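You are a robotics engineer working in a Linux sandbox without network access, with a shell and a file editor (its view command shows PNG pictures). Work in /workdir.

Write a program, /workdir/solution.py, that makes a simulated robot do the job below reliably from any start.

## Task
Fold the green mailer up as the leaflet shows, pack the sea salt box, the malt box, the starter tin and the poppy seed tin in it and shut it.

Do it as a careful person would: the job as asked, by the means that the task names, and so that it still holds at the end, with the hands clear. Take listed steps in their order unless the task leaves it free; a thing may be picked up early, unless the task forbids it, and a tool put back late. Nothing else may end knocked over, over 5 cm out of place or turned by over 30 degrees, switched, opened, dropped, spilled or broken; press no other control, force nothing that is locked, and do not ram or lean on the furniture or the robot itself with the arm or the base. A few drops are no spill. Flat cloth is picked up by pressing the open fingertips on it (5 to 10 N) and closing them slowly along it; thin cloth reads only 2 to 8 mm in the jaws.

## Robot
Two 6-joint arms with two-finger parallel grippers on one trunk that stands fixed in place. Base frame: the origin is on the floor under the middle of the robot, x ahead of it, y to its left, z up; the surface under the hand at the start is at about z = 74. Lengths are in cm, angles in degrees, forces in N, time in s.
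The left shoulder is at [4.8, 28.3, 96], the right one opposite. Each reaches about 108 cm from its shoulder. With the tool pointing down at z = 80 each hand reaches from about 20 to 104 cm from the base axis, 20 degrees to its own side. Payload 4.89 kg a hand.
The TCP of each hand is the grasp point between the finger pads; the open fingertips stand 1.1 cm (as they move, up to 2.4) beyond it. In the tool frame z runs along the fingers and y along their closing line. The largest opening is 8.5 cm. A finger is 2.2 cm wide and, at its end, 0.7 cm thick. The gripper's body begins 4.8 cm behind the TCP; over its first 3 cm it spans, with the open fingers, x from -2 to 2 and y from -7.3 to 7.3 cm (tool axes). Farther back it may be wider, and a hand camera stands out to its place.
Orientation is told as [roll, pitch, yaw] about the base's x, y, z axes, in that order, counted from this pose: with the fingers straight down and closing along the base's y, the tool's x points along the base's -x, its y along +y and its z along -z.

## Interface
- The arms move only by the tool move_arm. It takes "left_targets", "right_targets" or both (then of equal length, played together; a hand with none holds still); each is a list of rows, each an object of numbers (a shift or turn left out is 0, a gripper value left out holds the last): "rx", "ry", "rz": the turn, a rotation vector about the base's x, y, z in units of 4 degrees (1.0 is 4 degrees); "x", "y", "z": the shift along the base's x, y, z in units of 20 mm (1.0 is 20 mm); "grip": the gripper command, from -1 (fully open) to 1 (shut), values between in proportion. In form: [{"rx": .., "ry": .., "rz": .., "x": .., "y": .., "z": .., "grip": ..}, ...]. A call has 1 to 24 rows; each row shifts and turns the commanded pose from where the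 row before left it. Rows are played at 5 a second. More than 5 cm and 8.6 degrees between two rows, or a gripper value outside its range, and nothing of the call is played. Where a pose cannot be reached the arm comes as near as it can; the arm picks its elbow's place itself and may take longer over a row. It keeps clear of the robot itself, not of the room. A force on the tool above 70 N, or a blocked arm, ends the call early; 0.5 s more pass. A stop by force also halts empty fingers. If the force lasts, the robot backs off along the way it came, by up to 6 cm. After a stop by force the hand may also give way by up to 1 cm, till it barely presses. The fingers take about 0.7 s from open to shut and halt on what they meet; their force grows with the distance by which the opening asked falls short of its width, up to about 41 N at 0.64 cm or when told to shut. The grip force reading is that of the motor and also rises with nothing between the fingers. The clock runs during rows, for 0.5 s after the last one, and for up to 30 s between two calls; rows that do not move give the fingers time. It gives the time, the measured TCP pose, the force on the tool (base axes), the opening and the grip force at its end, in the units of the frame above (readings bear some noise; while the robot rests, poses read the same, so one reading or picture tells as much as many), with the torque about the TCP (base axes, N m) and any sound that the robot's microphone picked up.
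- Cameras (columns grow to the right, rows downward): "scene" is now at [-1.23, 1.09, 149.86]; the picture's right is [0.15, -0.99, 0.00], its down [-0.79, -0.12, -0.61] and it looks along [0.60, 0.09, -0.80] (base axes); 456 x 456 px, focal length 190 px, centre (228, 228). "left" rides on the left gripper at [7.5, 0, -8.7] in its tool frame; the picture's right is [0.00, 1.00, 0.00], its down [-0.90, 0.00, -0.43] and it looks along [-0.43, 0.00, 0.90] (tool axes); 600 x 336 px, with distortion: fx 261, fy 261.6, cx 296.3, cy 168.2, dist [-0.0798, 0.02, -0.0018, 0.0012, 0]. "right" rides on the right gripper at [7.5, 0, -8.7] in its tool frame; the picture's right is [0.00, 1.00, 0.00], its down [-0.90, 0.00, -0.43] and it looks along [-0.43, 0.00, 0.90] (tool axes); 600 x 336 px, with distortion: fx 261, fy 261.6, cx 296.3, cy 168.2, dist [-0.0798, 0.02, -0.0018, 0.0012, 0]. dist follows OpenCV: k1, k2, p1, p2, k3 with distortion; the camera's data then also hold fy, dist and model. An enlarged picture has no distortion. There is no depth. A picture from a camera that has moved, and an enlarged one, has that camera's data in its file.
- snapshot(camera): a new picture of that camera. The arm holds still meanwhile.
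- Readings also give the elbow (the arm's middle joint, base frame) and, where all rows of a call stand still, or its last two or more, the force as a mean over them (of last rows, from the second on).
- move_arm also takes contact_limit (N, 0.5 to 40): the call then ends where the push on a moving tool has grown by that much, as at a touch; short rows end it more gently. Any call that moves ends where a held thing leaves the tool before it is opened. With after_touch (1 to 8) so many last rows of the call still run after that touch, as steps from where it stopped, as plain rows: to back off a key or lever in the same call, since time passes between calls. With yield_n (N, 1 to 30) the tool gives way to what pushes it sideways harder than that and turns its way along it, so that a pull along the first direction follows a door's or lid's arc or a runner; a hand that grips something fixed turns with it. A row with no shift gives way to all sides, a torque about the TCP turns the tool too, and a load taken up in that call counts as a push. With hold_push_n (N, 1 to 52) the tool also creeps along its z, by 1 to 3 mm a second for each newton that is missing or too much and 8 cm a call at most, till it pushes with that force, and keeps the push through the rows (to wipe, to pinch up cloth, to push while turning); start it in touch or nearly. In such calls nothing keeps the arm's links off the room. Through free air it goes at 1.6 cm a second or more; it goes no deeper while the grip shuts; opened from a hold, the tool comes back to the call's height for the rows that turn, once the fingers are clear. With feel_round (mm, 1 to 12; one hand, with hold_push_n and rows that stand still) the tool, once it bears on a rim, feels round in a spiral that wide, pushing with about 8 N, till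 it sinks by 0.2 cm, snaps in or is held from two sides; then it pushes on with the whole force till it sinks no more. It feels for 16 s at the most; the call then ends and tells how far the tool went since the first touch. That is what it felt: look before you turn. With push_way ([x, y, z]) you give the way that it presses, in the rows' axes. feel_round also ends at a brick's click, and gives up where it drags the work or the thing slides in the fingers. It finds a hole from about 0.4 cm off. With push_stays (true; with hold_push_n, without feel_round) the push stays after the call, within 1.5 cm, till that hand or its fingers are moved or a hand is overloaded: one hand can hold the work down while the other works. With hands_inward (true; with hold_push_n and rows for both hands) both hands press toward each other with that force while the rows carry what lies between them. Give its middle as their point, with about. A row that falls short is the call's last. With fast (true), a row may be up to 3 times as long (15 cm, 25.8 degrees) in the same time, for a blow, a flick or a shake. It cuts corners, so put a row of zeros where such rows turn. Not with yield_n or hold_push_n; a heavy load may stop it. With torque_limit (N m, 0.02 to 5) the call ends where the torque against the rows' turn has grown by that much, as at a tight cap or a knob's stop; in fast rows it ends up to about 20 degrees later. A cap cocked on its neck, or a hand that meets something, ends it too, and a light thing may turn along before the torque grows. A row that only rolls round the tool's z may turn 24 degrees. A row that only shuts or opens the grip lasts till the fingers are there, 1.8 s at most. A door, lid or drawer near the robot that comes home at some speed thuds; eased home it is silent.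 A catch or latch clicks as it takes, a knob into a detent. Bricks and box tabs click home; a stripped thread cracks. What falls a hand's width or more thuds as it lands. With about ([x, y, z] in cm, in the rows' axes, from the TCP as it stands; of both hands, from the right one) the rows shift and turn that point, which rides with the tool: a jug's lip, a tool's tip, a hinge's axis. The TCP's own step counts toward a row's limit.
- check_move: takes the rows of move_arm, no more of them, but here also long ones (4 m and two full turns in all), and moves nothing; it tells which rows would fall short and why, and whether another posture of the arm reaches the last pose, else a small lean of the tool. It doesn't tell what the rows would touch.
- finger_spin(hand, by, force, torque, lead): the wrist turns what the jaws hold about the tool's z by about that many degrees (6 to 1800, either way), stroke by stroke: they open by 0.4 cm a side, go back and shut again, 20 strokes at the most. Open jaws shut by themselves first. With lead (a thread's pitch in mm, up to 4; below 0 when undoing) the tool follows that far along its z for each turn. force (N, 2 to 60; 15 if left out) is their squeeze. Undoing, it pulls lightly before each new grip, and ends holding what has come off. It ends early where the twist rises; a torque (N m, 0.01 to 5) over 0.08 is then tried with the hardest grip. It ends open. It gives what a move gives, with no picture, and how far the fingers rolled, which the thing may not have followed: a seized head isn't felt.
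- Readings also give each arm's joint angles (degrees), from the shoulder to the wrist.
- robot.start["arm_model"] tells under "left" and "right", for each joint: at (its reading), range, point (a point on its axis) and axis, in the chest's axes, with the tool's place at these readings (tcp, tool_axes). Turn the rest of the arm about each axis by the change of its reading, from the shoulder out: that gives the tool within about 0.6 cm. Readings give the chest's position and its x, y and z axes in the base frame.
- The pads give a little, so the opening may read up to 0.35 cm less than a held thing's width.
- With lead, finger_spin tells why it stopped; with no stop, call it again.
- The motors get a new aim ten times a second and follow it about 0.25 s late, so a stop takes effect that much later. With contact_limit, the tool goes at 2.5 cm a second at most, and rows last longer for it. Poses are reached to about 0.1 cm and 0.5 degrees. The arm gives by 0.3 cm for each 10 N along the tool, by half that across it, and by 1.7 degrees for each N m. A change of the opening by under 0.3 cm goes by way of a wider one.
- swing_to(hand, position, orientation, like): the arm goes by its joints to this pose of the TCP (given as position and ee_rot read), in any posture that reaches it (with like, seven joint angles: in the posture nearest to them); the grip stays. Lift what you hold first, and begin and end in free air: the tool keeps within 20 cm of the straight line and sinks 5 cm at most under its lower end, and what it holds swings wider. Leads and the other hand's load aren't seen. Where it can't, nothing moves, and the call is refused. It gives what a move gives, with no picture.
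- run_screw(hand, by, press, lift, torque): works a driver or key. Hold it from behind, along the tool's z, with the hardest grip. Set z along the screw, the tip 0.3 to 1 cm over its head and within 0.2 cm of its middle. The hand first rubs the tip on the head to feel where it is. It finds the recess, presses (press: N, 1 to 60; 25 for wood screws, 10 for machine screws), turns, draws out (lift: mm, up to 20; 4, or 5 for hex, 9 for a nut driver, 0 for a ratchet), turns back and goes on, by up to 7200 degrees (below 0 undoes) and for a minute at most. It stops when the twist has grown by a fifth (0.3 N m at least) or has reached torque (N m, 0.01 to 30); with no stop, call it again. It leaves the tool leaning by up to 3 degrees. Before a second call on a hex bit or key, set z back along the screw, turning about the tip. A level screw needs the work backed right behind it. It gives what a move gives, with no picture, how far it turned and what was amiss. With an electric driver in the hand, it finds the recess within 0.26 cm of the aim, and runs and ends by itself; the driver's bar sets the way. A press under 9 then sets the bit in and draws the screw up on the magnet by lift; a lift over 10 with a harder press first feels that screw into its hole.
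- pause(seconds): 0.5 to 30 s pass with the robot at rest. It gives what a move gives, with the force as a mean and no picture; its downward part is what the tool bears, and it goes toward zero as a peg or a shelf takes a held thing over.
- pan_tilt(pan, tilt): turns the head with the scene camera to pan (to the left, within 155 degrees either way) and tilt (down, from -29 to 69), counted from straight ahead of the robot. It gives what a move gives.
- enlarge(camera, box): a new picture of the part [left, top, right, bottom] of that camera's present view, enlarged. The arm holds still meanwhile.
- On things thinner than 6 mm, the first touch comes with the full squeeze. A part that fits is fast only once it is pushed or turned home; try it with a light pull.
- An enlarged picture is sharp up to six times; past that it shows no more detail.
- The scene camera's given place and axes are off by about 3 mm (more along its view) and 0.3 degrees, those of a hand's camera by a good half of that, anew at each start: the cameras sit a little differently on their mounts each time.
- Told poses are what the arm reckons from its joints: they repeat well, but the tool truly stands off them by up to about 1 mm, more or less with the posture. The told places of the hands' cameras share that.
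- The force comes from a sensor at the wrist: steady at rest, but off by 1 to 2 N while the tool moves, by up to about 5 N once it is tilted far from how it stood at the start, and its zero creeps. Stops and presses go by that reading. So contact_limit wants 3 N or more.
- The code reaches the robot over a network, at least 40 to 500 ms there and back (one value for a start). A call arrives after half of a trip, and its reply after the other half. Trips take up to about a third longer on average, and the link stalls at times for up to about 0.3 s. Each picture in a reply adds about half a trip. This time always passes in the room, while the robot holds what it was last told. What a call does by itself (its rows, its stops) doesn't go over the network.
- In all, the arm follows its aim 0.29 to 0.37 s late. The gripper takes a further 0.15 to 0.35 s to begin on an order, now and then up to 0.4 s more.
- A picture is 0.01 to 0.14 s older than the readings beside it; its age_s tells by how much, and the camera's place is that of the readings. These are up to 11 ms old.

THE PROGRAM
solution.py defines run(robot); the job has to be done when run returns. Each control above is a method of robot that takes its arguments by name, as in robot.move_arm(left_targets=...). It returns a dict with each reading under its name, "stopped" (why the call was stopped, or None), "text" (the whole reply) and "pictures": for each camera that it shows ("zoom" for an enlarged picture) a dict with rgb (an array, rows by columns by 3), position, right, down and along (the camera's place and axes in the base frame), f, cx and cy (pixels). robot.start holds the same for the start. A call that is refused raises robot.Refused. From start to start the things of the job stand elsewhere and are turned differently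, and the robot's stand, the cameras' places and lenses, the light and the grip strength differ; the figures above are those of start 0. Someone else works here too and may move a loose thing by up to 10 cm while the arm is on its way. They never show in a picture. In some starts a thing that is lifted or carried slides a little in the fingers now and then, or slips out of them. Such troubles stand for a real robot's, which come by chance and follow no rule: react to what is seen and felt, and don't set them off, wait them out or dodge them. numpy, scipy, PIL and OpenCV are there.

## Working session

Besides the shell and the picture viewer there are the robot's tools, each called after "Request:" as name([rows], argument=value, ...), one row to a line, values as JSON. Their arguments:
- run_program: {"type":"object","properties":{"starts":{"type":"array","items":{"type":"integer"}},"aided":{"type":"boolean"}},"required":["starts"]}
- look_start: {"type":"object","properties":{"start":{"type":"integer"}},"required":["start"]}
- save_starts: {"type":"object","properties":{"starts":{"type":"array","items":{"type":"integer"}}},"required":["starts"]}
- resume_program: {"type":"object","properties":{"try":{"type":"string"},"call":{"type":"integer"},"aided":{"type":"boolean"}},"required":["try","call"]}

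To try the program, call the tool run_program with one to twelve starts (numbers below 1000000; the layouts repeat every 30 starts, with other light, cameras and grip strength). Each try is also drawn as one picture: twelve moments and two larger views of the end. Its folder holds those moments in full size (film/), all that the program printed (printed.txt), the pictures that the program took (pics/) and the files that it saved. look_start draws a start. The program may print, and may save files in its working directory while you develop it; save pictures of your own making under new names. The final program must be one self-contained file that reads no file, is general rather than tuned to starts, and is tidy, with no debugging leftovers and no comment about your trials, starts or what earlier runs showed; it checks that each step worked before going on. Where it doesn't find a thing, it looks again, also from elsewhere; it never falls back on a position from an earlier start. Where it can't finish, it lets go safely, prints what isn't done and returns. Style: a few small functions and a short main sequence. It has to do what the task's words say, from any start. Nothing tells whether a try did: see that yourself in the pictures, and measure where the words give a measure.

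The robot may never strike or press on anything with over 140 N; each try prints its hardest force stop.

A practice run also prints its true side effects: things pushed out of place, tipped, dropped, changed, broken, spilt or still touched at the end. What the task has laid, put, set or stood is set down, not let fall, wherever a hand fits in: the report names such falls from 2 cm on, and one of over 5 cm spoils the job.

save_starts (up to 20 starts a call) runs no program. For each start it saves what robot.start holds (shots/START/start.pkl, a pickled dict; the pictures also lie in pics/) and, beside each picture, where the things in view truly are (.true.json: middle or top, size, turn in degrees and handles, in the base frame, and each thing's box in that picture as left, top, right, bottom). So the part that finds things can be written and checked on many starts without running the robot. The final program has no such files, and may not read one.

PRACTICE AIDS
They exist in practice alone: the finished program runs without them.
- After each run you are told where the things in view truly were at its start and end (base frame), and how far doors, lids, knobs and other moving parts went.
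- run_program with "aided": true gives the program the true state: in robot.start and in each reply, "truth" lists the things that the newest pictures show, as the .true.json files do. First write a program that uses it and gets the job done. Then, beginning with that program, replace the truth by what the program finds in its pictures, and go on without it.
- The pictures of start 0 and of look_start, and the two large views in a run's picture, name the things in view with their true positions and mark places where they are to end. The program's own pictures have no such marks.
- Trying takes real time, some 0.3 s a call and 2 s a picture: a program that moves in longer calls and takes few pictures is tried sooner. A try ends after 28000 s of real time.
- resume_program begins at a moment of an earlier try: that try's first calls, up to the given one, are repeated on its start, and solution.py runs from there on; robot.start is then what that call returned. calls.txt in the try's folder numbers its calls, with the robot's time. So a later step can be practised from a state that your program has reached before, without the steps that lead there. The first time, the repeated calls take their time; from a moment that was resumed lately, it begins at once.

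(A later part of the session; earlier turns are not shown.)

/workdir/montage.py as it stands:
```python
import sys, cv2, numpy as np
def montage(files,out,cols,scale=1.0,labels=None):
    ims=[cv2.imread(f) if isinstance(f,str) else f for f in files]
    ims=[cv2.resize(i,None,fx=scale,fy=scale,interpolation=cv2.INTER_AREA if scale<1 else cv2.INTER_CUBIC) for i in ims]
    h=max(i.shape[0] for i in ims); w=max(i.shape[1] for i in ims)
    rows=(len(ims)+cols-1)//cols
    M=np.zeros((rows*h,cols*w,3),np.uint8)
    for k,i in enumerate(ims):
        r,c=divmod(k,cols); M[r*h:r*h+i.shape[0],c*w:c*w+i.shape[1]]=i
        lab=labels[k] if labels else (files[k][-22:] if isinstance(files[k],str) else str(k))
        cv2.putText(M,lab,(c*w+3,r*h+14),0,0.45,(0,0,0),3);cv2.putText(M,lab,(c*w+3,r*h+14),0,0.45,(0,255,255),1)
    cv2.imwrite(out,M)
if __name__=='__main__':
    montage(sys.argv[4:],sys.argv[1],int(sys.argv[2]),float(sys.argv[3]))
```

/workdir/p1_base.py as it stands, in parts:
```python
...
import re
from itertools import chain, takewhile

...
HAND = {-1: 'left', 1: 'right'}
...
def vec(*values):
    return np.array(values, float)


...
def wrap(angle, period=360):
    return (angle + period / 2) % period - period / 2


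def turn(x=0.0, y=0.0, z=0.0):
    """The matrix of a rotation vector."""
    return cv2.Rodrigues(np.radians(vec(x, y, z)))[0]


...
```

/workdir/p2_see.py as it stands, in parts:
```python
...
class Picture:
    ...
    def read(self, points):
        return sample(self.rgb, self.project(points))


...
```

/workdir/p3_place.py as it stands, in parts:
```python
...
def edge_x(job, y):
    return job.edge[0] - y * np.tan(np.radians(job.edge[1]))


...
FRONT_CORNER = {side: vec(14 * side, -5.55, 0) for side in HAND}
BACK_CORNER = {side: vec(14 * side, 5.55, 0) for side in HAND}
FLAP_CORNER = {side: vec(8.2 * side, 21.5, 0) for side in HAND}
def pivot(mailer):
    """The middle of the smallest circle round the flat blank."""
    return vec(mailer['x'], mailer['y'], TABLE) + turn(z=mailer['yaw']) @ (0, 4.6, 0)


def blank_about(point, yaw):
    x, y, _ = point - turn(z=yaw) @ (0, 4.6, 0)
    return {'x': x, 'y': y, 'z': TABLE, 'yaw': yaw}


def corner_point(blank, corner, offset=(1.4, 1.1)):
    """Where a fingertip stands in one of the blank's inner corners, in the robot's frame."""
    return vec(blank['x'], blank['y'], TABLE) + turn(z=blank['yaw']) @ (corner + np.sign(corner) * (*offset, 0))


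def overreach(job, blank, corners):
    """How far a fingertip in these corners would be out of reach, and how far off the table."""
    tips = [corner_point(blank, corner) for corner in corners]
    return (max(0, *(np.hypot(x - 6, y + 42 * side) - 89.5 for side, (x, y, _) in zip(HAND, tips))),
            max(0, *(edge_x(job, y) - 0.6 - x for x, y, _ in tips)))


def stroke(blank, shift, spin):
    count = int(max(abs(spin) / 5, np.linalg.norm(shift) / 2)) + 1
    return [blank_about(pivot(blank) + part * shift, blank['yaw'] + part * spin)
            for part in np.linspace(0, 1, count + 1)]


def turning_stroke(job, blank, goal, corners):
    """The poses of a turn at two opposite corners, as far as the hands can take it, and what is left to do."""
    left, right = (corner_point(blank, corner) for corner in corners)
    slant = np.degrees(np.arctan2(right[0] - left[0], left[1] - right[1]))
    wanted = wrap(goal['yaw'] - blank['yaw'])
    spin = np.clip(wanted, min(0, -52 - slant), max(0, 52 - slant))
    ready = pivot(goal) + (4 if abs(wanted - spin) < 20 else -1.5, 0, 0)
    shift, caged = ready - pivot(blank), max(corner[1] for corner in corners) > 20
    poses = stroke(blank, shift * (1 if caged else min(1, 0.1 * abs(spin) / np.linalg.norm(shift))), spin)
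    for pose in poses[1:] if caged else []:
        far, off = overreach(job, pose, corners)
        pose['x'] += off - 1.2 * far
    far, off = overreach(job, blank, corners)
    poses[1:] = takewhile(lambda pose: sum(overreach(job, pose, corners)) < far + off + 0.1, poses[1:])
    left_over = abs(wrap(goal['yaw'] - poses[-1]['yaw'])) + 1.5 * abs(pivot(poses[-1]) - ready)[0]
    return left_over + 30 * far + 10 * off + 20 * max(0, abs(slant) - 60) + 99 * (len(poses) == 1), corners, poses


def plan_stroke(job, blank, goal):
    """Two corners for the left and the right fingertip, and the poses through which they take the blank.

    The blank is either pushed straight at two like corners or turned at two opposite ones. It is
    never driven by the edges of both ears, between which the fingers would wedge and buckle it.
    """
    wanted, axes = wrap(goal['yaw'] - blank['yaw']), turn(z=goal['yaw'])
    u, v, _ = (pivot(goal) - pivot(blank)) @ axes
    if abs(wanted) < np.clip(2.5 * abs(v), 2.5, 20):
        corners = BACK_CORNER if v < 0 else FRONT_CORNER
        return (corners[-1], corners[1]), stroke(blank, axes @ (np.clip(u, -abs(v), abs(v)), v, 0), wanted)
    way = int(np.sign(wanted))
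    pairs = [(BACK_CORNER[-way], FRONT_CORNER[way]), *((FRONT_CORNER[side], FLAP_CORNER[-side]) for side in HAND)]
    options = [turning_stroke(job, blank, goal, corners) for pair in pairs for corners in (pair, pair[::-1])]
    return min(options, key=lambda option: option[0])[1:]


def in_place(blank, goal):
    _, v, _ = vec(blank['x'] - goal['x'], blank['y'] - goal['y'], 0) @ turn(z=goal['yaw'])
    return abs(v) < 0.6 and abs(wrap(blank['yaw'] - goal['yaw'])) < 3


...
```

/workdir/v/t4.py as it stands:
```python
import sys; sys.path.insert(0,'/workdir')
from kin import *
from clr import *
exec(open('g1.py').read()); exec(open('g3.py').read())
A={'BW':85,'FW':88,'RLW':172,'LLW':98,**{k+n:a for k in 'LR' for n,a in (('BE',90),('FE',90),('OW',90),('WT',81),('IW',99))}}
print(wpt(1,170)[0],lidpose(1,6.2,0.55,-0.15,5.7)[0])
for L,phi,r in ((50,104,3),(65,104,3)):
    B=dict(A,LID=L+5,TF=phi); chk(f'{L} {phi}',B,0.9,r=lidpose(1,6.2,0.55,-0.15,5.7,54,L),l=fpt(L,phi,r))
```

```bash
cd /workdir && cat yl.py pdev.py main.py t4.py lay.py mk.sh clr.py
```

```text
import re, numpy as np, cv2
from scipy.spatial.transform import Rotation as Rot
R0=np.diag([-1.,1,-1])
HANDS=('left','right')
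TABLE=74.0
def rot(axis,deg):
    a=np.array({'x':(1,0,0),'y':(0,1,0),'z':(0,0,1)}[axis] if isinstance(axis,str) else axis,float)
    return Rot.from_rotvec(a/np.linalg.norm(a)*np.radians(deg)).as_matrix()
def rvec(R): return np.degrees(Rot.from_matrix(R).as_rotvec())
def rmat(v): return Rot.from_rotvec(np.radians(v)).as_matrix()
def wrap(a): return (a+180)%360-180
def cs(deg): return np.cos(np.radians(deg)),np.sin(np.radians(deg))
def vec(*a): return np.array(a,float)
def tool(cam=-90,lu=0,lv=0):
    """camera side toward azimuth cam; hand leaning lu degrees toward +u and lv toward +v"""
    R=rot('z',cam+180)@R0
    return rmat((-lv,lu,0))@R
def reach(w):
    s=-0.105+w/11.4
    return 2.39+5.7*(np.sqrt(1-s*s)-0.9945)
def against(q,n,R,gap=0.15):
    n=np.array(n,float)
    return np.array(q,float)+n*(gap+1.1*abs(R[:,0]@n)+0.7*abs(R[:,1]@n))
class Bot:
    def __init__(s,robot):
        s.r=robot; s.last=robot.start; s.cmd={}; s.w={h:min(8.5,max(0,round(robot.start[h+'_width'],1))) for h in HANDS}
        s.things={}; s.carry=False; s.o=vec(0,0,TABLE); s.M=rot('z',-90); s.sync()
    def pose(s,h): return np.array(s.last[h+'_position'],float), Rot.from_euler('xyz',s.last[h+'_ee_rot'],degrees=True).as_matrix()@R0
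    def sync(s,hs=HANDS):
        for h in hs: s.cmd[h]=s.pose(h)
    def force(s,h): return s.M.T@np.array(s.last[h+'_wrist_force'])
    def tip(s,h,cmd=True):
        p,R=s.cmd[h] if cmd else s.pose(h)
        return s.M.T@(p+R[:,2]*reach(s.w[h])-s.o)
    def ori(s,h): return s.M.T@s.cmd[h][1]
    def path(s,h,ways,step):
        p,R,w=s.tip(h),s.ori(h),s.w[h]; out=[]
        for way in ways:
            q,Q,x=(list(way)+[None,None])[:3] if isinstance(way,list) else (way,None,None)
            q=p if q is None else np.array(q,float); Q=R if Q is None else Q; x=w if x is None else x
            t=rvec(Q@R.T); n=int(max(1,np.ceil(max(np.linalg.norm(q-p)/step,np.linalg.norm(t)/min(8,4*step+2),abs(x-w)/2.5)-1e-6)))
            out+=[(p+(q-p)*k/n,rmat(t*k/n)@R,w+(x-w)*k/n) for k in range(1,n+1)]
            p,R,w=q,Q,x
        return out
    def move(s,step=3.5,left=None,right=None,loose=False,**kw):
        paths={h:s.path(h,w,step) for h,w in (('left',left),('right',right)) if w}
        n=max(map(len,paths.values()))
        i=0
        while i<n:
            args={}
            for h,P in paths.items():
                rows=args[h+'_targets']=[]
                for k in range(i,min(n,i+24)):
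                    q,Q,w=P[min(k,len(P)-1)]; Q=s.M@Q; q=s.o+s.M@q-Q[:,2]*reach(w); p,R=s.cmd[h]
                    row=dict(zip(('x','y','z','rx','ry','rz'),map(float,[*(q-p)/2,*rvec(Q@R.T)/4])))
                    if abs(w-s.w[h])>1e-6: row['grip']=float(np.clip(1-w/4.25,-1,1))
                    rows.append(row); s.cmd[h]=(q,Q); s.w[h]=w
            s.last=s.r.move_arm(**args,**kw)
            if s.last['stopped'] and 'left the tool' in s.last['stopped'] and not s.carry:
                s.sync(); i+=int(re.search(r'row (\d+)',s.last['stopped']).group(1))-1
                for h,P in paths.items(): s.w[h]=P[min(i,len(P)-1)][2]+1e-3
                continue
            i+=24
            if s.last['stopped']: s.sync(); break
            if 'hold_push_n' not in kw and not loose and any(np.linalg.norm(s.pose(h)[0]-s.cmd[h][0])>1.0 for h in paths):
                s.st('SHORT'); print([l for l in s.last['text'].split('\n') if 'reach' in l]); raise SystemExit
            if 'hold_push_n' in kw: s.sync(paths)
        return s.last['stopped']
    def go(s,h,ways,step=3.5,**kw): return s.move(step,**{h:ways},**kw)
    def press(s,h,n):
        s.go(h,[s.tip(h)-(0,0,1.5)],0.3,contact_limit=4)
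        s.go(h,[[None]]*5,hold_push_n=n,push_way=[0,0,-1],push_stays=True)
    def release(s,h):
        s.go(h,[s.tip(h)+(0,0,2.5),[None]],**{'loose':1}); s.sync([h])
    def back(s,h,d): return s.tip(h)-s.ori(h)[:,2]*d
    # development aids
    def st(s,tag,hs=HANDS):
        o=[f"{tag} t={s.last['clock']}"]
        f=lambda a,n:' '.join(f'{x:.{n}f}' for x in a)
        for h in hs:
            e=s.tip(h,False)-s.tip(h)
            o.append(f"{h[0]}: [{f(s.tip(h,False),2)}] F[{f(s.force(h),1)}] w{s.last[h+'_width']:.1f}"+(f" ERR[{f(e,2)}]" if np.linalg.norm(e)>0.4 else ''))
        if s.last['stopped'] and 'as much as was asked' not in s.last['stopped']: o.append('STOP '+str(s.last['stopped'])[:250])
        for l in s.last['text'].split('\n'):
            if 'sound' in l or 'heard' in l or 'click' in l: o.append(l)
        print(' | '.join(o))
    def look(s,tag,cams=('scene',),frame=False):
        seen={}
        for c in cams:
            if c=='scene':
                if not hasattr(s,'sc'): s.sc=(s.r.start.get('pictures') or {}).get('scene') or s.r.snapshot(camera='scene')['pictures']['scene']
                P=s.sc
                d=(s.o+s.M@[0,2,5] if s.things else vec(78,0,76))-P['position']; z=d@P['along']; x=P['cx']+P['f']*(d@P['right'])/z; y=P['cy']+P['f']*(d@P['down'])/z; w=P['f']*24/z
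                r=s.r.enlarge(camera='scene',box=[int(x-w),int(y-w),int(x+w),int(y+w)])
            else: r=s.r.snapshot(camera=c)
            seen.update({t['name'].replace('green mailer ',''):t for t in r.get('truth',[])})
        s.things.update(seen)
        ab=lambda n:''.join(w[0] for w in n.split()).upper() if n not in('lid',) else 'LID'
        m=s.things['green mailer']
        print(f"  LOOK {tag}: {m['centre'] if frame else np.round(s.M.T@(np.array(m['centre'])-s.o),1)} yaw {m['yaw']} tilt {m['tilt']} ",' '.join(f"{ab(n)}={t['now']:.0f}" for n,t in sorted(seen.items()) if 'now' in t and abs(t['now'])>1.5))
        if not frame and np.linalg.norm((np.array(m['centre'])-s.o)[:2])>1.5: raise SystemExit
        if frame: s.M=rot('z',m['yaw']); s.o=vec(*m['centre'][:2],TABLE)

# ================================================================ development only
import functools, pickle
def _f(a, n=1): return '[' + ' '.join(f'{x:.{n}f}' for x in np.ravel(a)) + ']'
TRUTH = {}
_ab = lambda n: 'LID' if n == 'lid' else ''.join(w[0] for w in n.split()).upper()
class Spy:
    def __init__(s, r): s.r = r; s.start = r.start; s.Refused = r.Refused; s.n = 0; s.clock = 0
    def __getattr__(s, k):
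        def call(**kw):
            out = getattr(s.r, k)(**kw); s.n += 1; s.clock = out.get('clock', s.clock)
            for t in out.get('truth') or []: TRUTH[t['name'].replace('green mailer ', '')] = t
            if k == 'move_arm' and ('short' in out['text'] or 'reach' in out['text']): print('   text:', [l[:260] for l in out['text'].split('\n') if 'short' in l or 'reach' in l])
            st = out.get('stopped')
            if st and 'as much as was asked' not in st: print('   stop:', st[:150])
            return out
        return call
def say(job, tag, *more):
    print(f'{job.robot.clock:.0f}s #{job.robot.n}', tag, *more)
def hands(job):
    return ' '.join(f"{HAND[s][0]}{_f(job.tip(s, True))} F{_f(job.force(s), 0)} w{job.width(s):.1f}" for s in HAND)
def truth(job):
    m = TRUTH.get('green mailer')
    if not m or not job.mailer: return ''
    e = (vec(job.mailer['x'], job.mailer['y'], 0) - m['centre']) @ job.axes
    return f"err {_f(e[:2], 2)} {wrap(job.mailer['yaw'] - m['yaw']):.1f} | " + ' '.join(f"{_ab(n)}={t['now']:.0f}" for n, t in sorted(TRUTH.items()) if 'now' in t and abs(t['now']) > 1.5 and 'stamp' not in n)
def pose_of(m): return _f([m['x'], m['y'], m['yaw']])
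def after(name, text):
    f = globals().get(name)
    if f is None: return
    def g(job, *a, **k):
        r = f(job, *a, **k); t = text(job, r, *a)
        if t is not None: say(job, name, t)
        return r
    globals()[name] = g
def good_err(job, n):
    g = job.goods[n]; t = TRUTH.get(n)
    return f"{n[:4]}{_f(g.centre[:2], 0)}m{g.misfit:.2f}" + (f" e{_f((g.centre - t['centre'])[:2])}" if t else '') + ('!' if g.size[2] > 2 else '')
after('calibrate', lambda j, r: f"edge {_f(j.edge, 2)} corr {_f(j.correction[0] @ (75, 0, 0) + j.correction[1] - (75, 0, 0), 2)}")
after('choose_goal', lambda j, r: pose_of(r) + ' from ' + pose_of(j.mailer) + ' ' + truth(j) + ' '.join(good_err(j, n) for n in j.goods))
after('slide_blank', lambda j, r, c, p: f"{_f(np.array(c)[:, :2], 0)} from {pose_of(j.mailer)} to {pose_of(p[-1])} {hands(j)} {j.reply['stopped'] and 'STOPPED'}")
after('pick_up', lambda j, r, s, n: f"{r and _f(r)} w{j.width(s):.2f} {good_err(j, n)}")
after('put_down', lambda j, r, s, p, w: f"{r} {_f(p)}")
after('place_blank', lambda j, r: pose_of(j.mailer) + ' ' + truth(j))
def run(robot):
    job = Job(Spy(robot))
    job.edge = vec(59.9,-0.25); job.take_frame({'x':66.9,'y':4,'yaw':-90.25}); job.correction=(np.eye(3),vec(-0.05,-0.19,0))
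    A={'x':76,'y':6,'z':74,'yaw':-97}; B={'x':71,'y':3,'z':74,'yaw':-80}; now=A
    def cage(blank,corners,cam,gap):
        R=tool(cam); ex=[1.1*abs(R[i,0])+0.65*abs(R[i,1]) for i in (0,1)]
        return {s:[job.to_mailer(cage_point(blank,c,*ex,gap)),job.axes.T@turn(z=blank['yaw'])@R,0] for s,c in zip(HAND,corners)}
    for ci,cam,dz,step in ((0,-45,0.1,1),(0,-135,0.1,1),(1,-70,0.1,1),(1,-90,0.1,0.4),(0,-90,0.1,0.4)):
      for goal in (B,A):
        corners=CAGES[ci]
        job.move({s:[job.tip(s)*(1,1,0)+(0,0,6)] for s in HAND})
        start,_=fit_mailer(job.look(pivot(now),28),now,POSE,span=24)
        poses=[{k:start[k]+(goal[k]-start[k])*t for k in goal} for t in np.linspace(0,1,6)]
        wide = cage(start, corners, cam, 1.2)
        job.move({side: [[point + (0, 0, 6), axes, 0], point + (0, 0, 1),point+(0,0,0.4)] for side, (point, axes, _) in wide.items()}, 4)
        job.move({side: [point+(0,0,dz)] for side, (point, axes, _) in wide.items()}, 0.2)
        o=''
        for part in (poses[:3],poses[3:]):
            cages=[cage(pose, corners, cam, 0.25) for pose in part]
            st=job.move({side: [[c[side][0] + (0,0,dz), c[side][1]] for c in cages] for side in HAND}, step, contact_limit=12)
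            o+=' | '+' '.join(f"{job.tip(s,True)[2]:.2f}{_f(job.force(s),0)}" for s in HAND)+(' '+st[:40] if st else '')
        job.look(pivot(goal),26); m=TRUTH['green mailer']; now={'x':m['centre'][0],'y':m['centre'][1],'z':74,'yaw':m['yaw']}
        print(ci,cam,dz,_f([now[k]-goal[k] for k in POSE]),o)
exec(open('p1_base.py').read()+open('p2_see.py').read()+open('p3_place.py').read())
from lay import *
import types,time
for s in range(30):
    T=layout(s); m=T['green mailer']; job=types.SimpleNamespace(edge=vec(EDGE[s],0),mailer={'x':m['centre'][0],'y':m['centre'][1],'z':74,'yaw':m['yaw']})
    job.goods={n:Good(n,(BOX_POSTURES if 'box' in n else TIN_POSTURES)[0],vec(*T[n]['centre']),T[n]['yaw'],0) for n in COLOURS}
    job.tall=(np.hypot(GRID[...,0]-EDGE[s]-11,GRID[...,1]-STAMP[s]-1)<2)|(np.hypot(GRID[...,0]-EDGE[s]-21,GRID[...,1]-STAMP[s])<2)
    t=time.time()
    try: goal=choose_goal(job)
    except Trouble as e: print(s,e); continue
    o=f"{s} y{m['centre'][1]:.0f}->{goal['y']} st{STAMP[s]-goal['y']} move {[n[:4] for n in in_the_way(job,area_needed(plan_slide(job,goal)))]} {m['yaw']:.0f}"
    b=job.mailer
    for k in range(7):
        if in_place(b,goal): break
        c,p=plan_stroke(job,b,goal); b=p[-1]; nm=''.join('FBT'[int(x[1]>0)+int(x[1]>20)]+'lr'[int(x[0]>0)] for x in c)
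        ov=np.max([overreach(job,q,c) for q in p],0)
        o+=f" {nm}>{b['x']:.0f},{b['y']:.0f},{wrap(b['yaw']):.0f}"+(f"!{ov.round(1)}" if ov.any() else '')
    print(o,f'{time.time()-t:.1f}s')
import json
def layout(s):
    T={}
    for c in('scene','left','right'):
        for t in json.load(open(f'/workdir/shots/{s}/pics/000_{c}.true.json'))['things']: T[t['name']]=t
    return T
EDGE={s:65 if s in(3,10,12,20,24,27) else 60 for s in range(30)}
STAMP={0:45,1:45,2:55,3:50,4:55,5:45,6:35,7:55,8:45,9:45,10:40,11:45,12:40,13:45,14:45,15:35,16:35,17:35,18:50,19:45,20:40,21:45,22:35,23:40,24:40,25:45,26:50,27:50,28:35,29:35}
#!/bin/sh
cat "$@" > solution.py
import numpy as np, cv2
from yl import *
def mir(P): return [(-u,v) for u,v in P]
def sym(P): return P+mir(P)[::-1]
PAN={'base':(None,None,None,sym([(9.33,-5.4),(9.33,5.4)])),
 'FW':('base',(0,-5.4),(-1,0),sym([(9.1,-5.4),(9.1,-11.5)])),
 'BW':('base',(0,5.4),(1,0),sym([(9.1,5.4),(9.1,11.5)])),
 'LID':('BW',(0,11.5),(1,0),sym([(8.2,11.5),(8.2,21.95)])),
 'TF':('LID',(0,21.95),(1,0),sym([(7.7,21.95),(7.7,25.5),(7.1,26.9),(5.7,27.5)]))}
for s,k in ((1,'R'),(-1,'L')):
    f=(lambda P:P) if s>0 else mir
    ear=[(9,5.7),(14,5.7),(14,9.8),(11.7,11.2),(9,11.3)]
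    PAN[k+'BE']=('BW',(9*s,0),(0,-s),f(ear)); PAN[k+'FE']=('FW',(9*s,0),(0,-s),f([(u,-v) for u,v in ear]))
    PAN[k+'LW']=('LID',(8.2*s,0),(0,-s),f([(8.2,11.8),(9,11.85),(10,12.2),(11,13),(12,14.1),(13.4,16.2),(13.4,19.7),(8.2,21.4)]))
    PAN[k+'OW']=('base',(9.33*s,0),(0,-s),f([(9.33,-5.55),(15.42,-5.55),(15.42,5.55),(9.33,5.55)]))
    PAN[k+'WT']=(k+'OW',(15.42*s,0),(0,-s),f([(15.42,-5.55),(16.1,-5.55),(16.1,5.55),(15.42,5.55)]))
    PAN[k+'IW']=(k+'WT',(16.1*s,0),(0,-s),f([(16.1,-5.1),(22.2,-4.85),(22.2,4.85),(16.1,5.1)]))
def samples(P,s=0.3):
    P=np.array(P,np.float32); out=[]
    for a,b in zip(P,np.roll(P,-1,0)): out+=list(np.linspace(a,b,int(np.linalg.norm(b-a)/0.15)+2))
    for u in np.arange(P[:,0].min(),P[:,0].max(),s):
        for v in np.arange(P[:,1].min(),P[:,1].max(),s):
            if cv2.pointPolygonTest(P,(float(u),float(v)),False)>0: out.append((u,v))
    return np.c_[np.array(out),np.full(len(out),0.15)]
PTS={k:samples(v[3]) for k,v in PAN.items()}
def frames(A):
    T={}
    for k,(par,p,ax,_) in PAN.items():
        if par is None: T[k]=(np.eye(3),np.zeros(3)); continue
        R=rot((*ax,0),A.get(k,0)); p=vec(*p,0.15); Q,t=T[par]; T[k]=(Q@R,Q@(p-R@p)+t)
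    return T
def parts(w):
    e=2.39-reach(w); B=[]; h=w/2
    for s in (1,-1):
        def add(n,x,y0,y1,d0,d1): B.append((n,vec(-x,min(s*y0,s*y1),-d1),vec(x,max(s*y0,s*y1),-d0)))
        add('pad'+'+-'[s<0],1.1,h,h+0.7,0,0.6); add('fing'+'+-'[s<0],1.1,h,h+1.25,0.6,4)
        for d in np.arange(3.8,10.5,0.5):
            add('link'+'+-'[s<0],1.6 if d<6 else 1.9,np.interp(d,(4,7.2-e),(h,min(h,1.5))) if d<7.2-e else 0,np.interp(d+0.25,(4.2,8.7-e),(2.6+h,6.1+h/4.25)),d,d+0.5)
    B+=[('block',vec(-5,-1.8,-14.4+e),vec(-3,1.8,-10.4+e)),('cam',vec(6,-1.3,-13.6+e),vec(9.3,1.3,-10.1+e)),('stalk',vec(3,-0.6,-15+e),vec(8,0.6,-12.5+e))]
    return B,[('body',3.7,10.5-e,21-e),('wrist',5,21-e,33-e)]
def dist(P,pose):
    q,R,w=pose; L=(P-q)@R; B,C=parts(w); out={}
    for n,lo,hi in B:
        d=np.maximum(lo-L,L-hi); v=(np.linalg.norm(np.maximum(d,0),axis=1)+np.minimum(d.max(1),0)).min(); out[n]=min(out.get(n,99),v)
    for n,r,d0,d1 in C:
        d=np.c_[np.hypot(L[:,0],L[:,1])-r,np.maximum(L[:,2]+d0,-d1-L[:,2])]; out[n]=(np.linalg.norm(np.maximum(d,0),axis=1)+np.minimum(d.max(1),0)).min()
    return out
def hull(pose):
    q,R,w=pose; B,C=parts(w); P=[]
    for n,lo,hi in B: P+=[(n,(x,y,z)) for x in (lo[0],hi[0]) for y in (lo[1],hi[1]) for z in (lo[2],hi[2])]
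    for n,r,d0,d1 in C: P+=[(n,(r*cs(a)[0],r*cs(a)[1],-d)) for a in range(0,360,30) for d in np.linspace(d0,d1,5)]
    return [n for n,_ in P],np.array([p for _,p in P])@R.T+q
def chk(tag,A,lim=1.0,**hands):
    T=frames(A); o=[]; hands={h:(np.array(p[0],float),p[1],p[2] if len(p)>2 and p[2] else 0) for h,p in hands.items()}
    for h,pose in hands.items():
        for k,(R,t) in T.items():
            d=dist(PTS[k]@R.T+t,pose); near=sorted((v-0.15,n) for n,v in d.items() if v-0.15<lim)
            tips=[x for x in near if x[1][:3] in('pad','fin')][:1]; rest=[x for x in near if x[1][:3] not in('pad','fin')][:1]
            o+=[f"{h}.{n}~{k} {v:.1f}" for v,n in tips+rest]
        n,P=hull(pose); z=[(p[2],m) for m,p in zip(n,P) if m[:3] not in('pad','fin')]
        if min(z)[0]<2.3: o.append(f"{h}.{min(z)[1]} z={min(z)[0]:.1f}")
    if len(hands)==2:
        a,b=hands.values(); d=dist(hull(a)[1],b); m=min(d,key=d.get)
        if d[m]<4: o.append(f"hands {m} {d[m]:.1f}")
    print(tag,'|',', '.join(o))
def clear(A,pose,skip=(),other=None):
    """least clearance (and its name) of a hand pose; pads/fingers may touch the panels in skip"""
    T=frames(A); best=(99,''); pose=(np.array(pose[0],float),pose[1],pose[2] if len(pose)>2 and pose[2] else 0)
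    for k,(R,t) in T.items():
        P=(PTS[k]@R.T+t)
        for n,v in dist(P,pose).items():
            if k in skip and n[:3] in('pad','fin'): continue
            best=min(best,(v-0.15,n+'~'+k))
    n,P=hull(pose); best=min(best,min((p[2],m+'~table') for m,p in zip(n,P) if m[:3] not in('pad','fin')))
    if other is not None:
        d=dist(hull(other)[1],pose); m=min(d,key=d.get); best=min(best,(d[m]-1,'hand'))
    return best
```

```bash
cd /workdir
python - <<'E'
s=open('p3_place.py').read()
a=s.index('def overreach'); b=s.index('def in_place')
new='''def stroke(blank, shift, spin):
    count = int(max(abs(spin) / 5, np.linalg.norm(shift) / 2)) + 1
    return [blank_about(pivot(blank) + part * shift, blank['yaw'] + part * spin)
            for part in np.linspace(0, 1, count + 1)]


def strain(job, blank, corners, shifts):
    """For each shift of the blank along x, how badly the fingertips would stand in these corners."""
    left, right = tips = [corner_point(blank, corner) for corner in corners]
    out_of_reach = [np.hypot(x + shifts - 6, y + 42 * side) - 89.5 for side, (x, y, _) in zip(HAND, tips)]
    off_the_table = [edge_x(job, y) - 0.6 - x - shifts for x, y, _ in tips]
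    slant = np.degrees(np.arctan2(right[0] - left[0], left[1] - right[1]))
    return (3 * np.maximum(out_of_reach, 0) ** 2 + 0.5 * np.maximum(off_the_table, 0) ** 2).sum(0) \\
        + 0.05 * max(abs(slant) - 50, 0) ** 2


def plan_turn(job, blank, goal):
    """The first stroke of the easiest way to turn the blank square, at pairs of opposite corners."""
    wanted, ahead = wrap(goal['yaw'] - blank['yaw']), pivot(goal) + (4, 0, 0) - pivot(blank)
    way, shifts = int(np.sign(wanted)), np.arange(-30, 30, 0.25)
    pairs = [(BACK_CORNER[-way], FRONT_CORNER[way]), *((FRONT_CORNER[side], FLAP_CORNER[-side]) for side in HAND)]
    pairs += [pair[::-1] for pair in pairs]
    poses = stroke(blank, vec(0, np.clip(ahead[1], -0.07 * abs(wanted), 0.07 * abs(wanted)), 0), wanted)
    strains = np.array([[strain(job, pose, pair, shifts) for pair in pairs] for pose in poses])
    effort = vec(*(1, 0.1, 0.1) * 2)[:, None, None] * (shifts[:, None] - shifts) ** 2
    going_on = strains + np.maximum(ahead[0] - shifts, 0.1 * (shifts - ahead[0]))
    best = going_on.copy()
    for step in reversed(range(len(poses) - 1)):
        going_on[step] = strains[step] + (effort + best[step + 1][:, None]).min(2)
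        best[step] = np.minimum(going_on[step], strains[step] + 10 + going_on[step].min(0))
    shift = np.abs(shifts).argmin()
    pair = going_on[0, :, shift].argmin()
    for step in range(1, len(poses)):
        shift = (effort[pair, shift] + best[step, pair]).argmin()
        poses[step]['x'] += shifts[shift]
        if best[step, pair, shift] < going_on[step, pair, shift]:
            break
    return pairs[pair], poses[:step + 1]


def plan_stroke(job, blank, goal):
    """Two corners for the left and the right fingertip, and the poses through which they take the blank.

    The blank is either pushed straight at two like corners or turned at two opposite ones. It is
    never driven by the edges of both ears, between which the fingers would wedge and buckle it.
    """
    wanted, axes = wrap(goal['yaw'] - blank['yaw']), turn(z=goal['yaw'])
    u, v, _ = (pivot(goal) - pivot(blank)) @ axes
    if abs(wanted) > np.clip(2.5 * abs(v), 2.5, 20):
        return plan_turn(job, blank, goal)
    corners = BACK_CORNER if v < 0 else FRONT_CORNER
    return (corners[-1], corners[1]), stroke(blank, axes @ (np.clip(u, -abs(v), abs(v)), v, 0), wanted)


'''
s=s[:a]+new+s[b:]
open('p3_place.py','w').write(s)
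s=open('p1_base.py').read().replace('from itertools import chain, takewhile','from itertools import chain'); open('p1_base.py','w').write(s)
s=open('t4.py').read()
s=s.replace("import types,time","""import types,time
def overreach(job, blank, corners):
    tips = [corner_point(blank, corner) for corner in corners]; l,r=tips
    return (max(0, *(np.hypot(x - 6, y + 42 * side) - 89.5 for side, (x, y, _) in zip(HAND, tips))),
            max(0, *(edge_x(job, y) - 0.6 - x for x, y, _ in tips)),max(0,abs(np.degrees(np.arctan2(r[0]-l[0],l[1]-r[1])))-56))
""").replace("""f"{s} y{m['centre'][1]:.0f}""","""f"{s} x{m['centre'][0]:.0f} y{m['centre'][1]:.0f}""")
open('t4.py','w').write(s)
E
python t4.py
```

```text
0 x77 y-3->0 st45 move ['sea '] -37 TlFr>67,0,-90![0.2 0.  0. ] 0.4s
1 x76 y2->4 st41 move [] -56 TlFr>68,4,-90![0.2 0.  0. ] BlBr>67,4,-90 0.3s
2 x73 y5->0 st55 move ['malt'] -79 BlBr>67,1,-90 0.1s
3 x85 y7->0 st50 move ['popp'] 107 FrTl>77,7,-174![0. 3. 0.] FlTr>77,3,-120![0.5 0.  0. ] BlFr>76,0,-90![0.  0.9 0. ] BlBr>72,0,-90 1.2s
4 x76 y7->6 st49 move ['popp'] -95 BlBr>67,6,-90 0.1s
5 x76 y2->0 st45 move ['malt', 'popp'] -75 BlBr>67,0,-90 0.1s
6 x77 y-13->-8 st43 move ['sea '] -56 FlBr>76,-8,-90![0.  0.  1.4] BlBr>67,-8,-90 0.3s
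7 x78 y11->0 st55 move ['malt', 'popp'] -117 BlFr>78,7,-90 BlBr>67,-0,-90 0.2s
8 x80 y-4->-2 st47 move ['malt'] -169 FrTl>76,-4,-164![0.4 0.5 0.5] FlTr>68,-3,-90![0.3 0.  0. ] BlBr>67,-2,-90 0.7s
9 x73 y6->0 st45 move ['popp'] -61 FlBr>72,6,-90 BlBr>67,1,-90 0.2s
10 x86 y7->-2 st42 move [] 125 FrTl>77,6,-172![0.  3.1 0. ] FlTr>77,1,-119![0.6 0.  0. ] BlFr>76,-2,-90![0.1 0.6 0. ] BlBr>72,-2,-90 0.9s
11 x74 y-1->0 st45 move [] -119 BlFr>74,-1,-90 BlBr>67,0,-90 0.2s
12 x76 y-7->-4 st44 move ['malt'] -73 FlBr>76,-4,-90 BlBr>72,-4,-90 0.1s
13 x73 y-1->4 st41 move [] -92 BlBr>67,4,-90 0.0s
14 x73 y4->0 st45 move ['malt'] -96 BlBr>67,0,-90 0.0s
15 x75 y-11->-8 st43 move [] -111 FlTr>71,-11,-90![0.3 0.  0. ] BlBr>67,-8,-90 0.2s
16 x74 y-6->-6 st41 move ['sea '] -101 BlBr>67,-6,-90 0.1s
17 x72 y-8->-6 st41 move [] -62 FlBr>72,-6,-90![0.  0.1 0. ] BlBr>67,-6,-90 0.2s
18 x77 y4->4 st46 move ['sea ', 'malt'] -57 TlFr>69,4,-90![0.3 0.  0. ] BlBr>67,4,-90 0.2s
19 x72 y3->2 st43 move [] -94 BlBr>67,2,-90 0.0s
20 x76 y-6->-2 st42 move [] -115 BlFr>76,-6,-90![0.9 0.8 0. ] BlBr>72,-2,-90 0.2s
21 x86 y-5->0 st45 move ['sea '] 73 TrFl>76,-6,-6 TlFr>67,-0,-90![0.1 0.  0. ] 0.9s
22 x72 y-9->-6 st41 move ['star'] -97 BlBr>67,-6,-90 0.0s
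23 x74 y-1->-2 st42 move ['malt'] -115 BlFr>73,-2,-90 BlBr>67,-2,-90 0.2s
24 x87 y3->-2 st42 move ['malt'] 71 TrFl>78,-3,-12![0.1 3.2 0. ] TlFr>77,-3,-61![0.6 0.  0. ] FlBr>76,-2,-90![0.  0.9 0. ] BlBr>72,-2,-90 0.9s
25 x72 y-3->0 st45 move [] -113 BlFr>72,-4,-90 BlBr>67,0,-90 0.2s
26 x76 y-5->0 st50 move ['sea '] -45 TlFr>67,-0,-90![0.3 0.  0. ] 0.2s
27 x82 y7->2 st48 move ['sea '] 58 TrFl>77,1,-16![0.  4.  0.5] TlFr>76,1,-65![0.7 0.  0. ] FlBr>76,2,-90![0.  0.7 0. ] BlBr>72,2,-90 0.9s
28 x74 y-6->-10 st45 move ['malt'] -97 BlBr>67,-10,-90 0.0s
29 x72 y-2->-6 st41 move [] -108 BlFr>71,-5,-90 BlBr>67,-6,-90 0.1s
```

```bash
cd /workdir && ls runs | tail -30; ls runs/038_start13/pics runs/036_start13/pics runs/049_start13/pics | head -80; cat runs/038_start13/printed.txt | cut -c1-220; cat kin.py
```

```text
027_start13
028_start13
029_start13
030_start13
031_start13
032_start13
033_start13
034_start13
035_start13
036_start13
037_start13
038_start13
039_start13
040_start13
041_start13
042_start13
043_start13
044_start13
045_start13
046_start13
047_start13
048_start13
049_start13
050_start4
051_start4
052_start4
053_start4
054_start4
055_start4
056_start4
runs/036_start13/pics:
081_zoom.json
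081_zoom.png
090_scene.json
090_scene.png
091_zoom.json
091_zoom.png
101_zoom.json
101_zoom.png
105_zoom.json
105_zoom.png
108_zoom.json
108_zoom.png
112_zoom.json
112_zoom.png
116_zoom.json
116_zoom.png
122_zoom.json
122_zoom.png
125_zoom.json
125_zoom.png
127_zoom.json
127_zoom.png
130_zoom.json
130_zoom.png
132_zoom.json
132_zoom.png
134_zoom.json
134_zoom.png
136_zoom.json
136_zoom.png
139_zoom.json
139_zoom.png
140_left.json
140_left.png
142_zoom.json
142_zoom.png
144_zoom.json
144_zoom.png

runs/038_start13/pics:
102_zoom.json
102_zoom.png
106_scene.json
106_scene.png
107_zoom.json
107_zoom.png
110_zoom.json
110_zoom.png
114_zoom.json
114_zoom.png
117_zoom.json
117_zoom.png
124_zoom.json
124_zoom.png
128_zoom.json
128_zoom.png
132_zoom.json
132_zoom.png
135_zoom.json
135_zoom.png
139_zoom.json
139_zoom.png
145_zoom.json
145_zoom.png
151_zoom.json
151_zoom.png
154_zoom.json
154_zoom.png
156_zoom.json
156_zoom.png
158_zoom.json
158_zoom.png
159_right.json
159_right.png
161_zoom.json
161_zoom.png
165_zoom.json
165_zoom.png

  LOOK ear: [0.1 0.1 0.1] yaw -88.0 tilt 0  BW=82 FW=90 LBE=157
  LOOK rel: [0.  0.1 0.2] yaw -88.0 tilt 0  BW=82 FW=90 LBE=84
  LOOK ear: [ 0.1 -0.   0.1] yaw -88.0 tilt 0  BW=82 FW=90 LBE=84 LFE=162
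  LOOK rel: [0.  0.  0.2] yaw -88.0 tilt 0  BW=82 FW=90 LBE=84 LFE=86 RBE=-37
pinch t=170.9 | l: [-5.00 -5.36 3.52] F[0.6 -2.4 -0.7] w0.3 | r: [4.83 -5.36 3.70] F[-1.0 0.2 2.0] w0.3
  LOOK swap: [0.  0.1 0.1] yaw -88.0 tilt 0  BW=84 FW=90 LBE=84 LFE=86
  LOOK ear: [-0.1  0.2  0.2] yaw -87.0 tilt 0  BW=82 FW=90 LBE=84 LFE=86 RBE=155
  LOOK rel: [0.  0.1 0.1] yaw -88.0 tilt 0  FW=90 LBE=84 LFE=86 RBE=81
  LOOK ear: [0.  0.1 0.2] yaw -88.0 tilt 0  BW=83 FW=90 LBE=84 LFE=86 RBE=81 RFE=165
  LOOK rel: [0.  0.1 0.2] yaw -88.0 tilt 0  BW=83 FW=90 LBE=84 LFE=86 RFE=88
  LOOK 95: [-0.1  0.2  0.2] yaw -88.0 tilt 0  BW=83 FW=90 LBE=84 LFE=86 RBE=89 RFE=89 RIW=5 ROW=88
  LOOK 150: [0.  0.2 0.2] yaw -88.0 tilt 0  BW=84 FW=90 LBE=84 LFE=86 RFE=90 RIW=60 ROW=90 RWT=90
  LOOK 170: [0.  0.2 0.1] yaw -87.0 tilt 0  BW=84 FW=90 LBE=84 LFE=86 RFE=89 RIW=75 ROW=89 RWT=89
  LOOK 180: [0.1 0.2 0.2] yaw -88.0 tilt 0  BW=84 FW=89 LBE=84 LFE=86 RFE=90 RIW=106 ROW=90 RWT=70
shut t=229.1 | l: [-4.93 -5.28 3.51] F[2.1 0.6 0.5] w0.3 | r: [9.06 -0.02 2.26] F[-1.4 -1.5 7.6] w1.0
  LOOK shut: [0.  0.2 0.2] yaw -88.0 tilt 0  BW=84 FW=89 LBE=84 LFE=86 RFE=90 RIW=110 ROW=90 RWT=70
  LOOK open: [-0.1  0.2  0.2] yaw -88.0 tilt 0  BW=84 FW=90 LBE=84 LFE=86 RFE=90 RIW=106 ROW=90 RWT=73
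top t=239.2 | l: [-4.99 -5.34 3.50] F[-0.0 -0.1 -0.4] w0.3 | r: [8.96 -0.48 6.63] F[-0.3 0.0 1.7] w0.0 | heard: click, click
  LOOK top: [-0.1  0.2  0.2] yaw -88.0 tilt 0  BW=84 FW=90 LBE=84 LFE=86 RFE=90 RIW=98 ROW=90 RWT=81
import pickle,numpy as np
from yl import *
S=pickle.load(open('/workdir/shots/13/start.pkl','rb'))
class Arm:
    def __init__(s,h,S=S):
        m=S['arm_model'][h]; I=[0,1,3,4,5,6]
        s.at=np.array(m['at'])[I]; s.rng=np.array(m['range'])[I]; s.pt=np.array(m['point'])[I]+(0,0,96); s.ax=np.array(m['axis'])[I]
        s.p=np.array(m['tcp'])+(0,0,96); s.R=np.array(m['tool_axes']).T; s.q=s.at.copy()
    def fk(s,q):
        R=np.eye(3); t=np.zeros(3); P=[]; A=[]
        for p,a,d in zip(s.pt,s.ax,q-s.at):
            P.append(R@p+t); A.append(R@a); r=rot(a,d); t=R@(p-r@p)+t; R=R@r
        return R@s.p+t,R@s.R,np.array(P),np.array(A)
    def ik(s,p,R):
        q=s.q.copy()
        for i in range(60):
            x,Q,P,A=s.fk(q); e=np.r_[p-x,np.radians(rvec(R@Q.T))*30]
            if np.linalg.norm(e)<0.01: break
            J=np.c_[np.cross(A,x-P),A*30].T
            d=np.degrees(J.T@np.linalg.solve(J@J.T+0.5*np.eye(6),e)); q=np.clip(q+d*min(1,10/abs(d).max()),*s.rng.T)
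        s.q=q; s.P=P
        return np.linalg.norm(e)
class Mock:
    """dry run: kinematics only"""
    class Refused(Exception): pass
    def __init__(s):
        s.arm={h:Arm(h) for h in HANDS}; s.cmd={h:(a.p.copy(),a.R.copy()) for h,a in s.arm.items()}; s.w={h:8.5 for h in HANDS}; s.log={h:[] for h in HANDS}; s.start=s.reply(); s.hook=None
    def reply(s):
        r={'stopped':None,'text':'','clock':0}
        for h,(p,R) in s.cmd.items(): r.update({h+'_position':p,h+'_ee_rot':Rot.from_matrix(R@R0.T).as_euler('xyz',degrees=True),h+'_width':s.w[h],h+'_wrist_force':[0,0,0]})
        return r
    def move_arm(s,**kw):
        n=len(kw.get('left_targets') or kw.get('right_targets'))
        for i in range(n):
            for h in HANDS:
                if h+'_targets' not in kw: continue
                r=kw[h+'_targets'][i]; p,R=s.cmd[h]; d=2*vec(*[r.get(k,0) for k in 'xyz']); w=4*vec(*[r.get('r'+k,0) for k in 'xyz'])
                assert np.linalg.norm(d)<=5 and np.linalg.norm(w)<=8.6,(d,w)
                if 'contact_limit' in kw: d=d*0.5
                s.cmd[h]=(p+d,rmat(w)@R)
                if 'grip' in r: s.w[h]=(1-r['grip'])*4.25
                e=s.arm[h].ik(*s.cmd[h]); s.log[h].append((e,*s.arm[h].q))
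            if s.hook: s.hook()
        r=s.reply()
        if 'contact_limit' in kw: r['stopped']='as much as was asked'
        return r
    def pause(s,**kw): return s.reply()
    def report(s,tag):
        o=[]
        for h in HANDS:
            L=np.array(s.log[h]); s.log[h]=[]
            if not len(L): continue
            q=L[:,1:]; rng=s.arm[h].rng; w=[]
            if L[:,0].max()>0.1: w.append(f'ERR {L[:,0].max():.1f}')
            if q[:,2].min()<30: w.append(f'elbow {q[:,2].min():.0f}')
            if abs(q[:,4]).min()<25 or abs(q[:,4]).max()>155: w.append(f'j5 {q[:,4].min():.0f}..{q[:,4].max():.0f}')
            for j in (0,1,3,5):
                if (q[:,j]-rng[j,0]).min()<10 or (rng[j,1]-q[:,j]).min()<10: w.append(f'j{j} {q[:,j].min():.0f}..{q[:,j].max():.0f}')
            if w: o.append(h+': '+' '.join(w))
        if o: print(tag,o)
def dry(x,y=0,yaw=-90):
    m=Mock(); b=Bot(m); b.o=vec(x,y,74); b.M=rot('z',yaw)
    b.look=lambda tag,*a,**k:m.report(f'x={x} y={y} {tag}'); b.st=lambda tag,*a:m.report(f'x={x} y={y} {tag}')
    return m,b
```

```bash
cd /workdir && python montage.py v/m.png 3 0.6 runs/038_start13/pics/{102,110,117,128,139,165}_zoom.png && python -c "
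from PIL import Image
print(Image.open('runs/038_start13/pics/110_zoom.png').size)"
```

```text
(456, 456)
```

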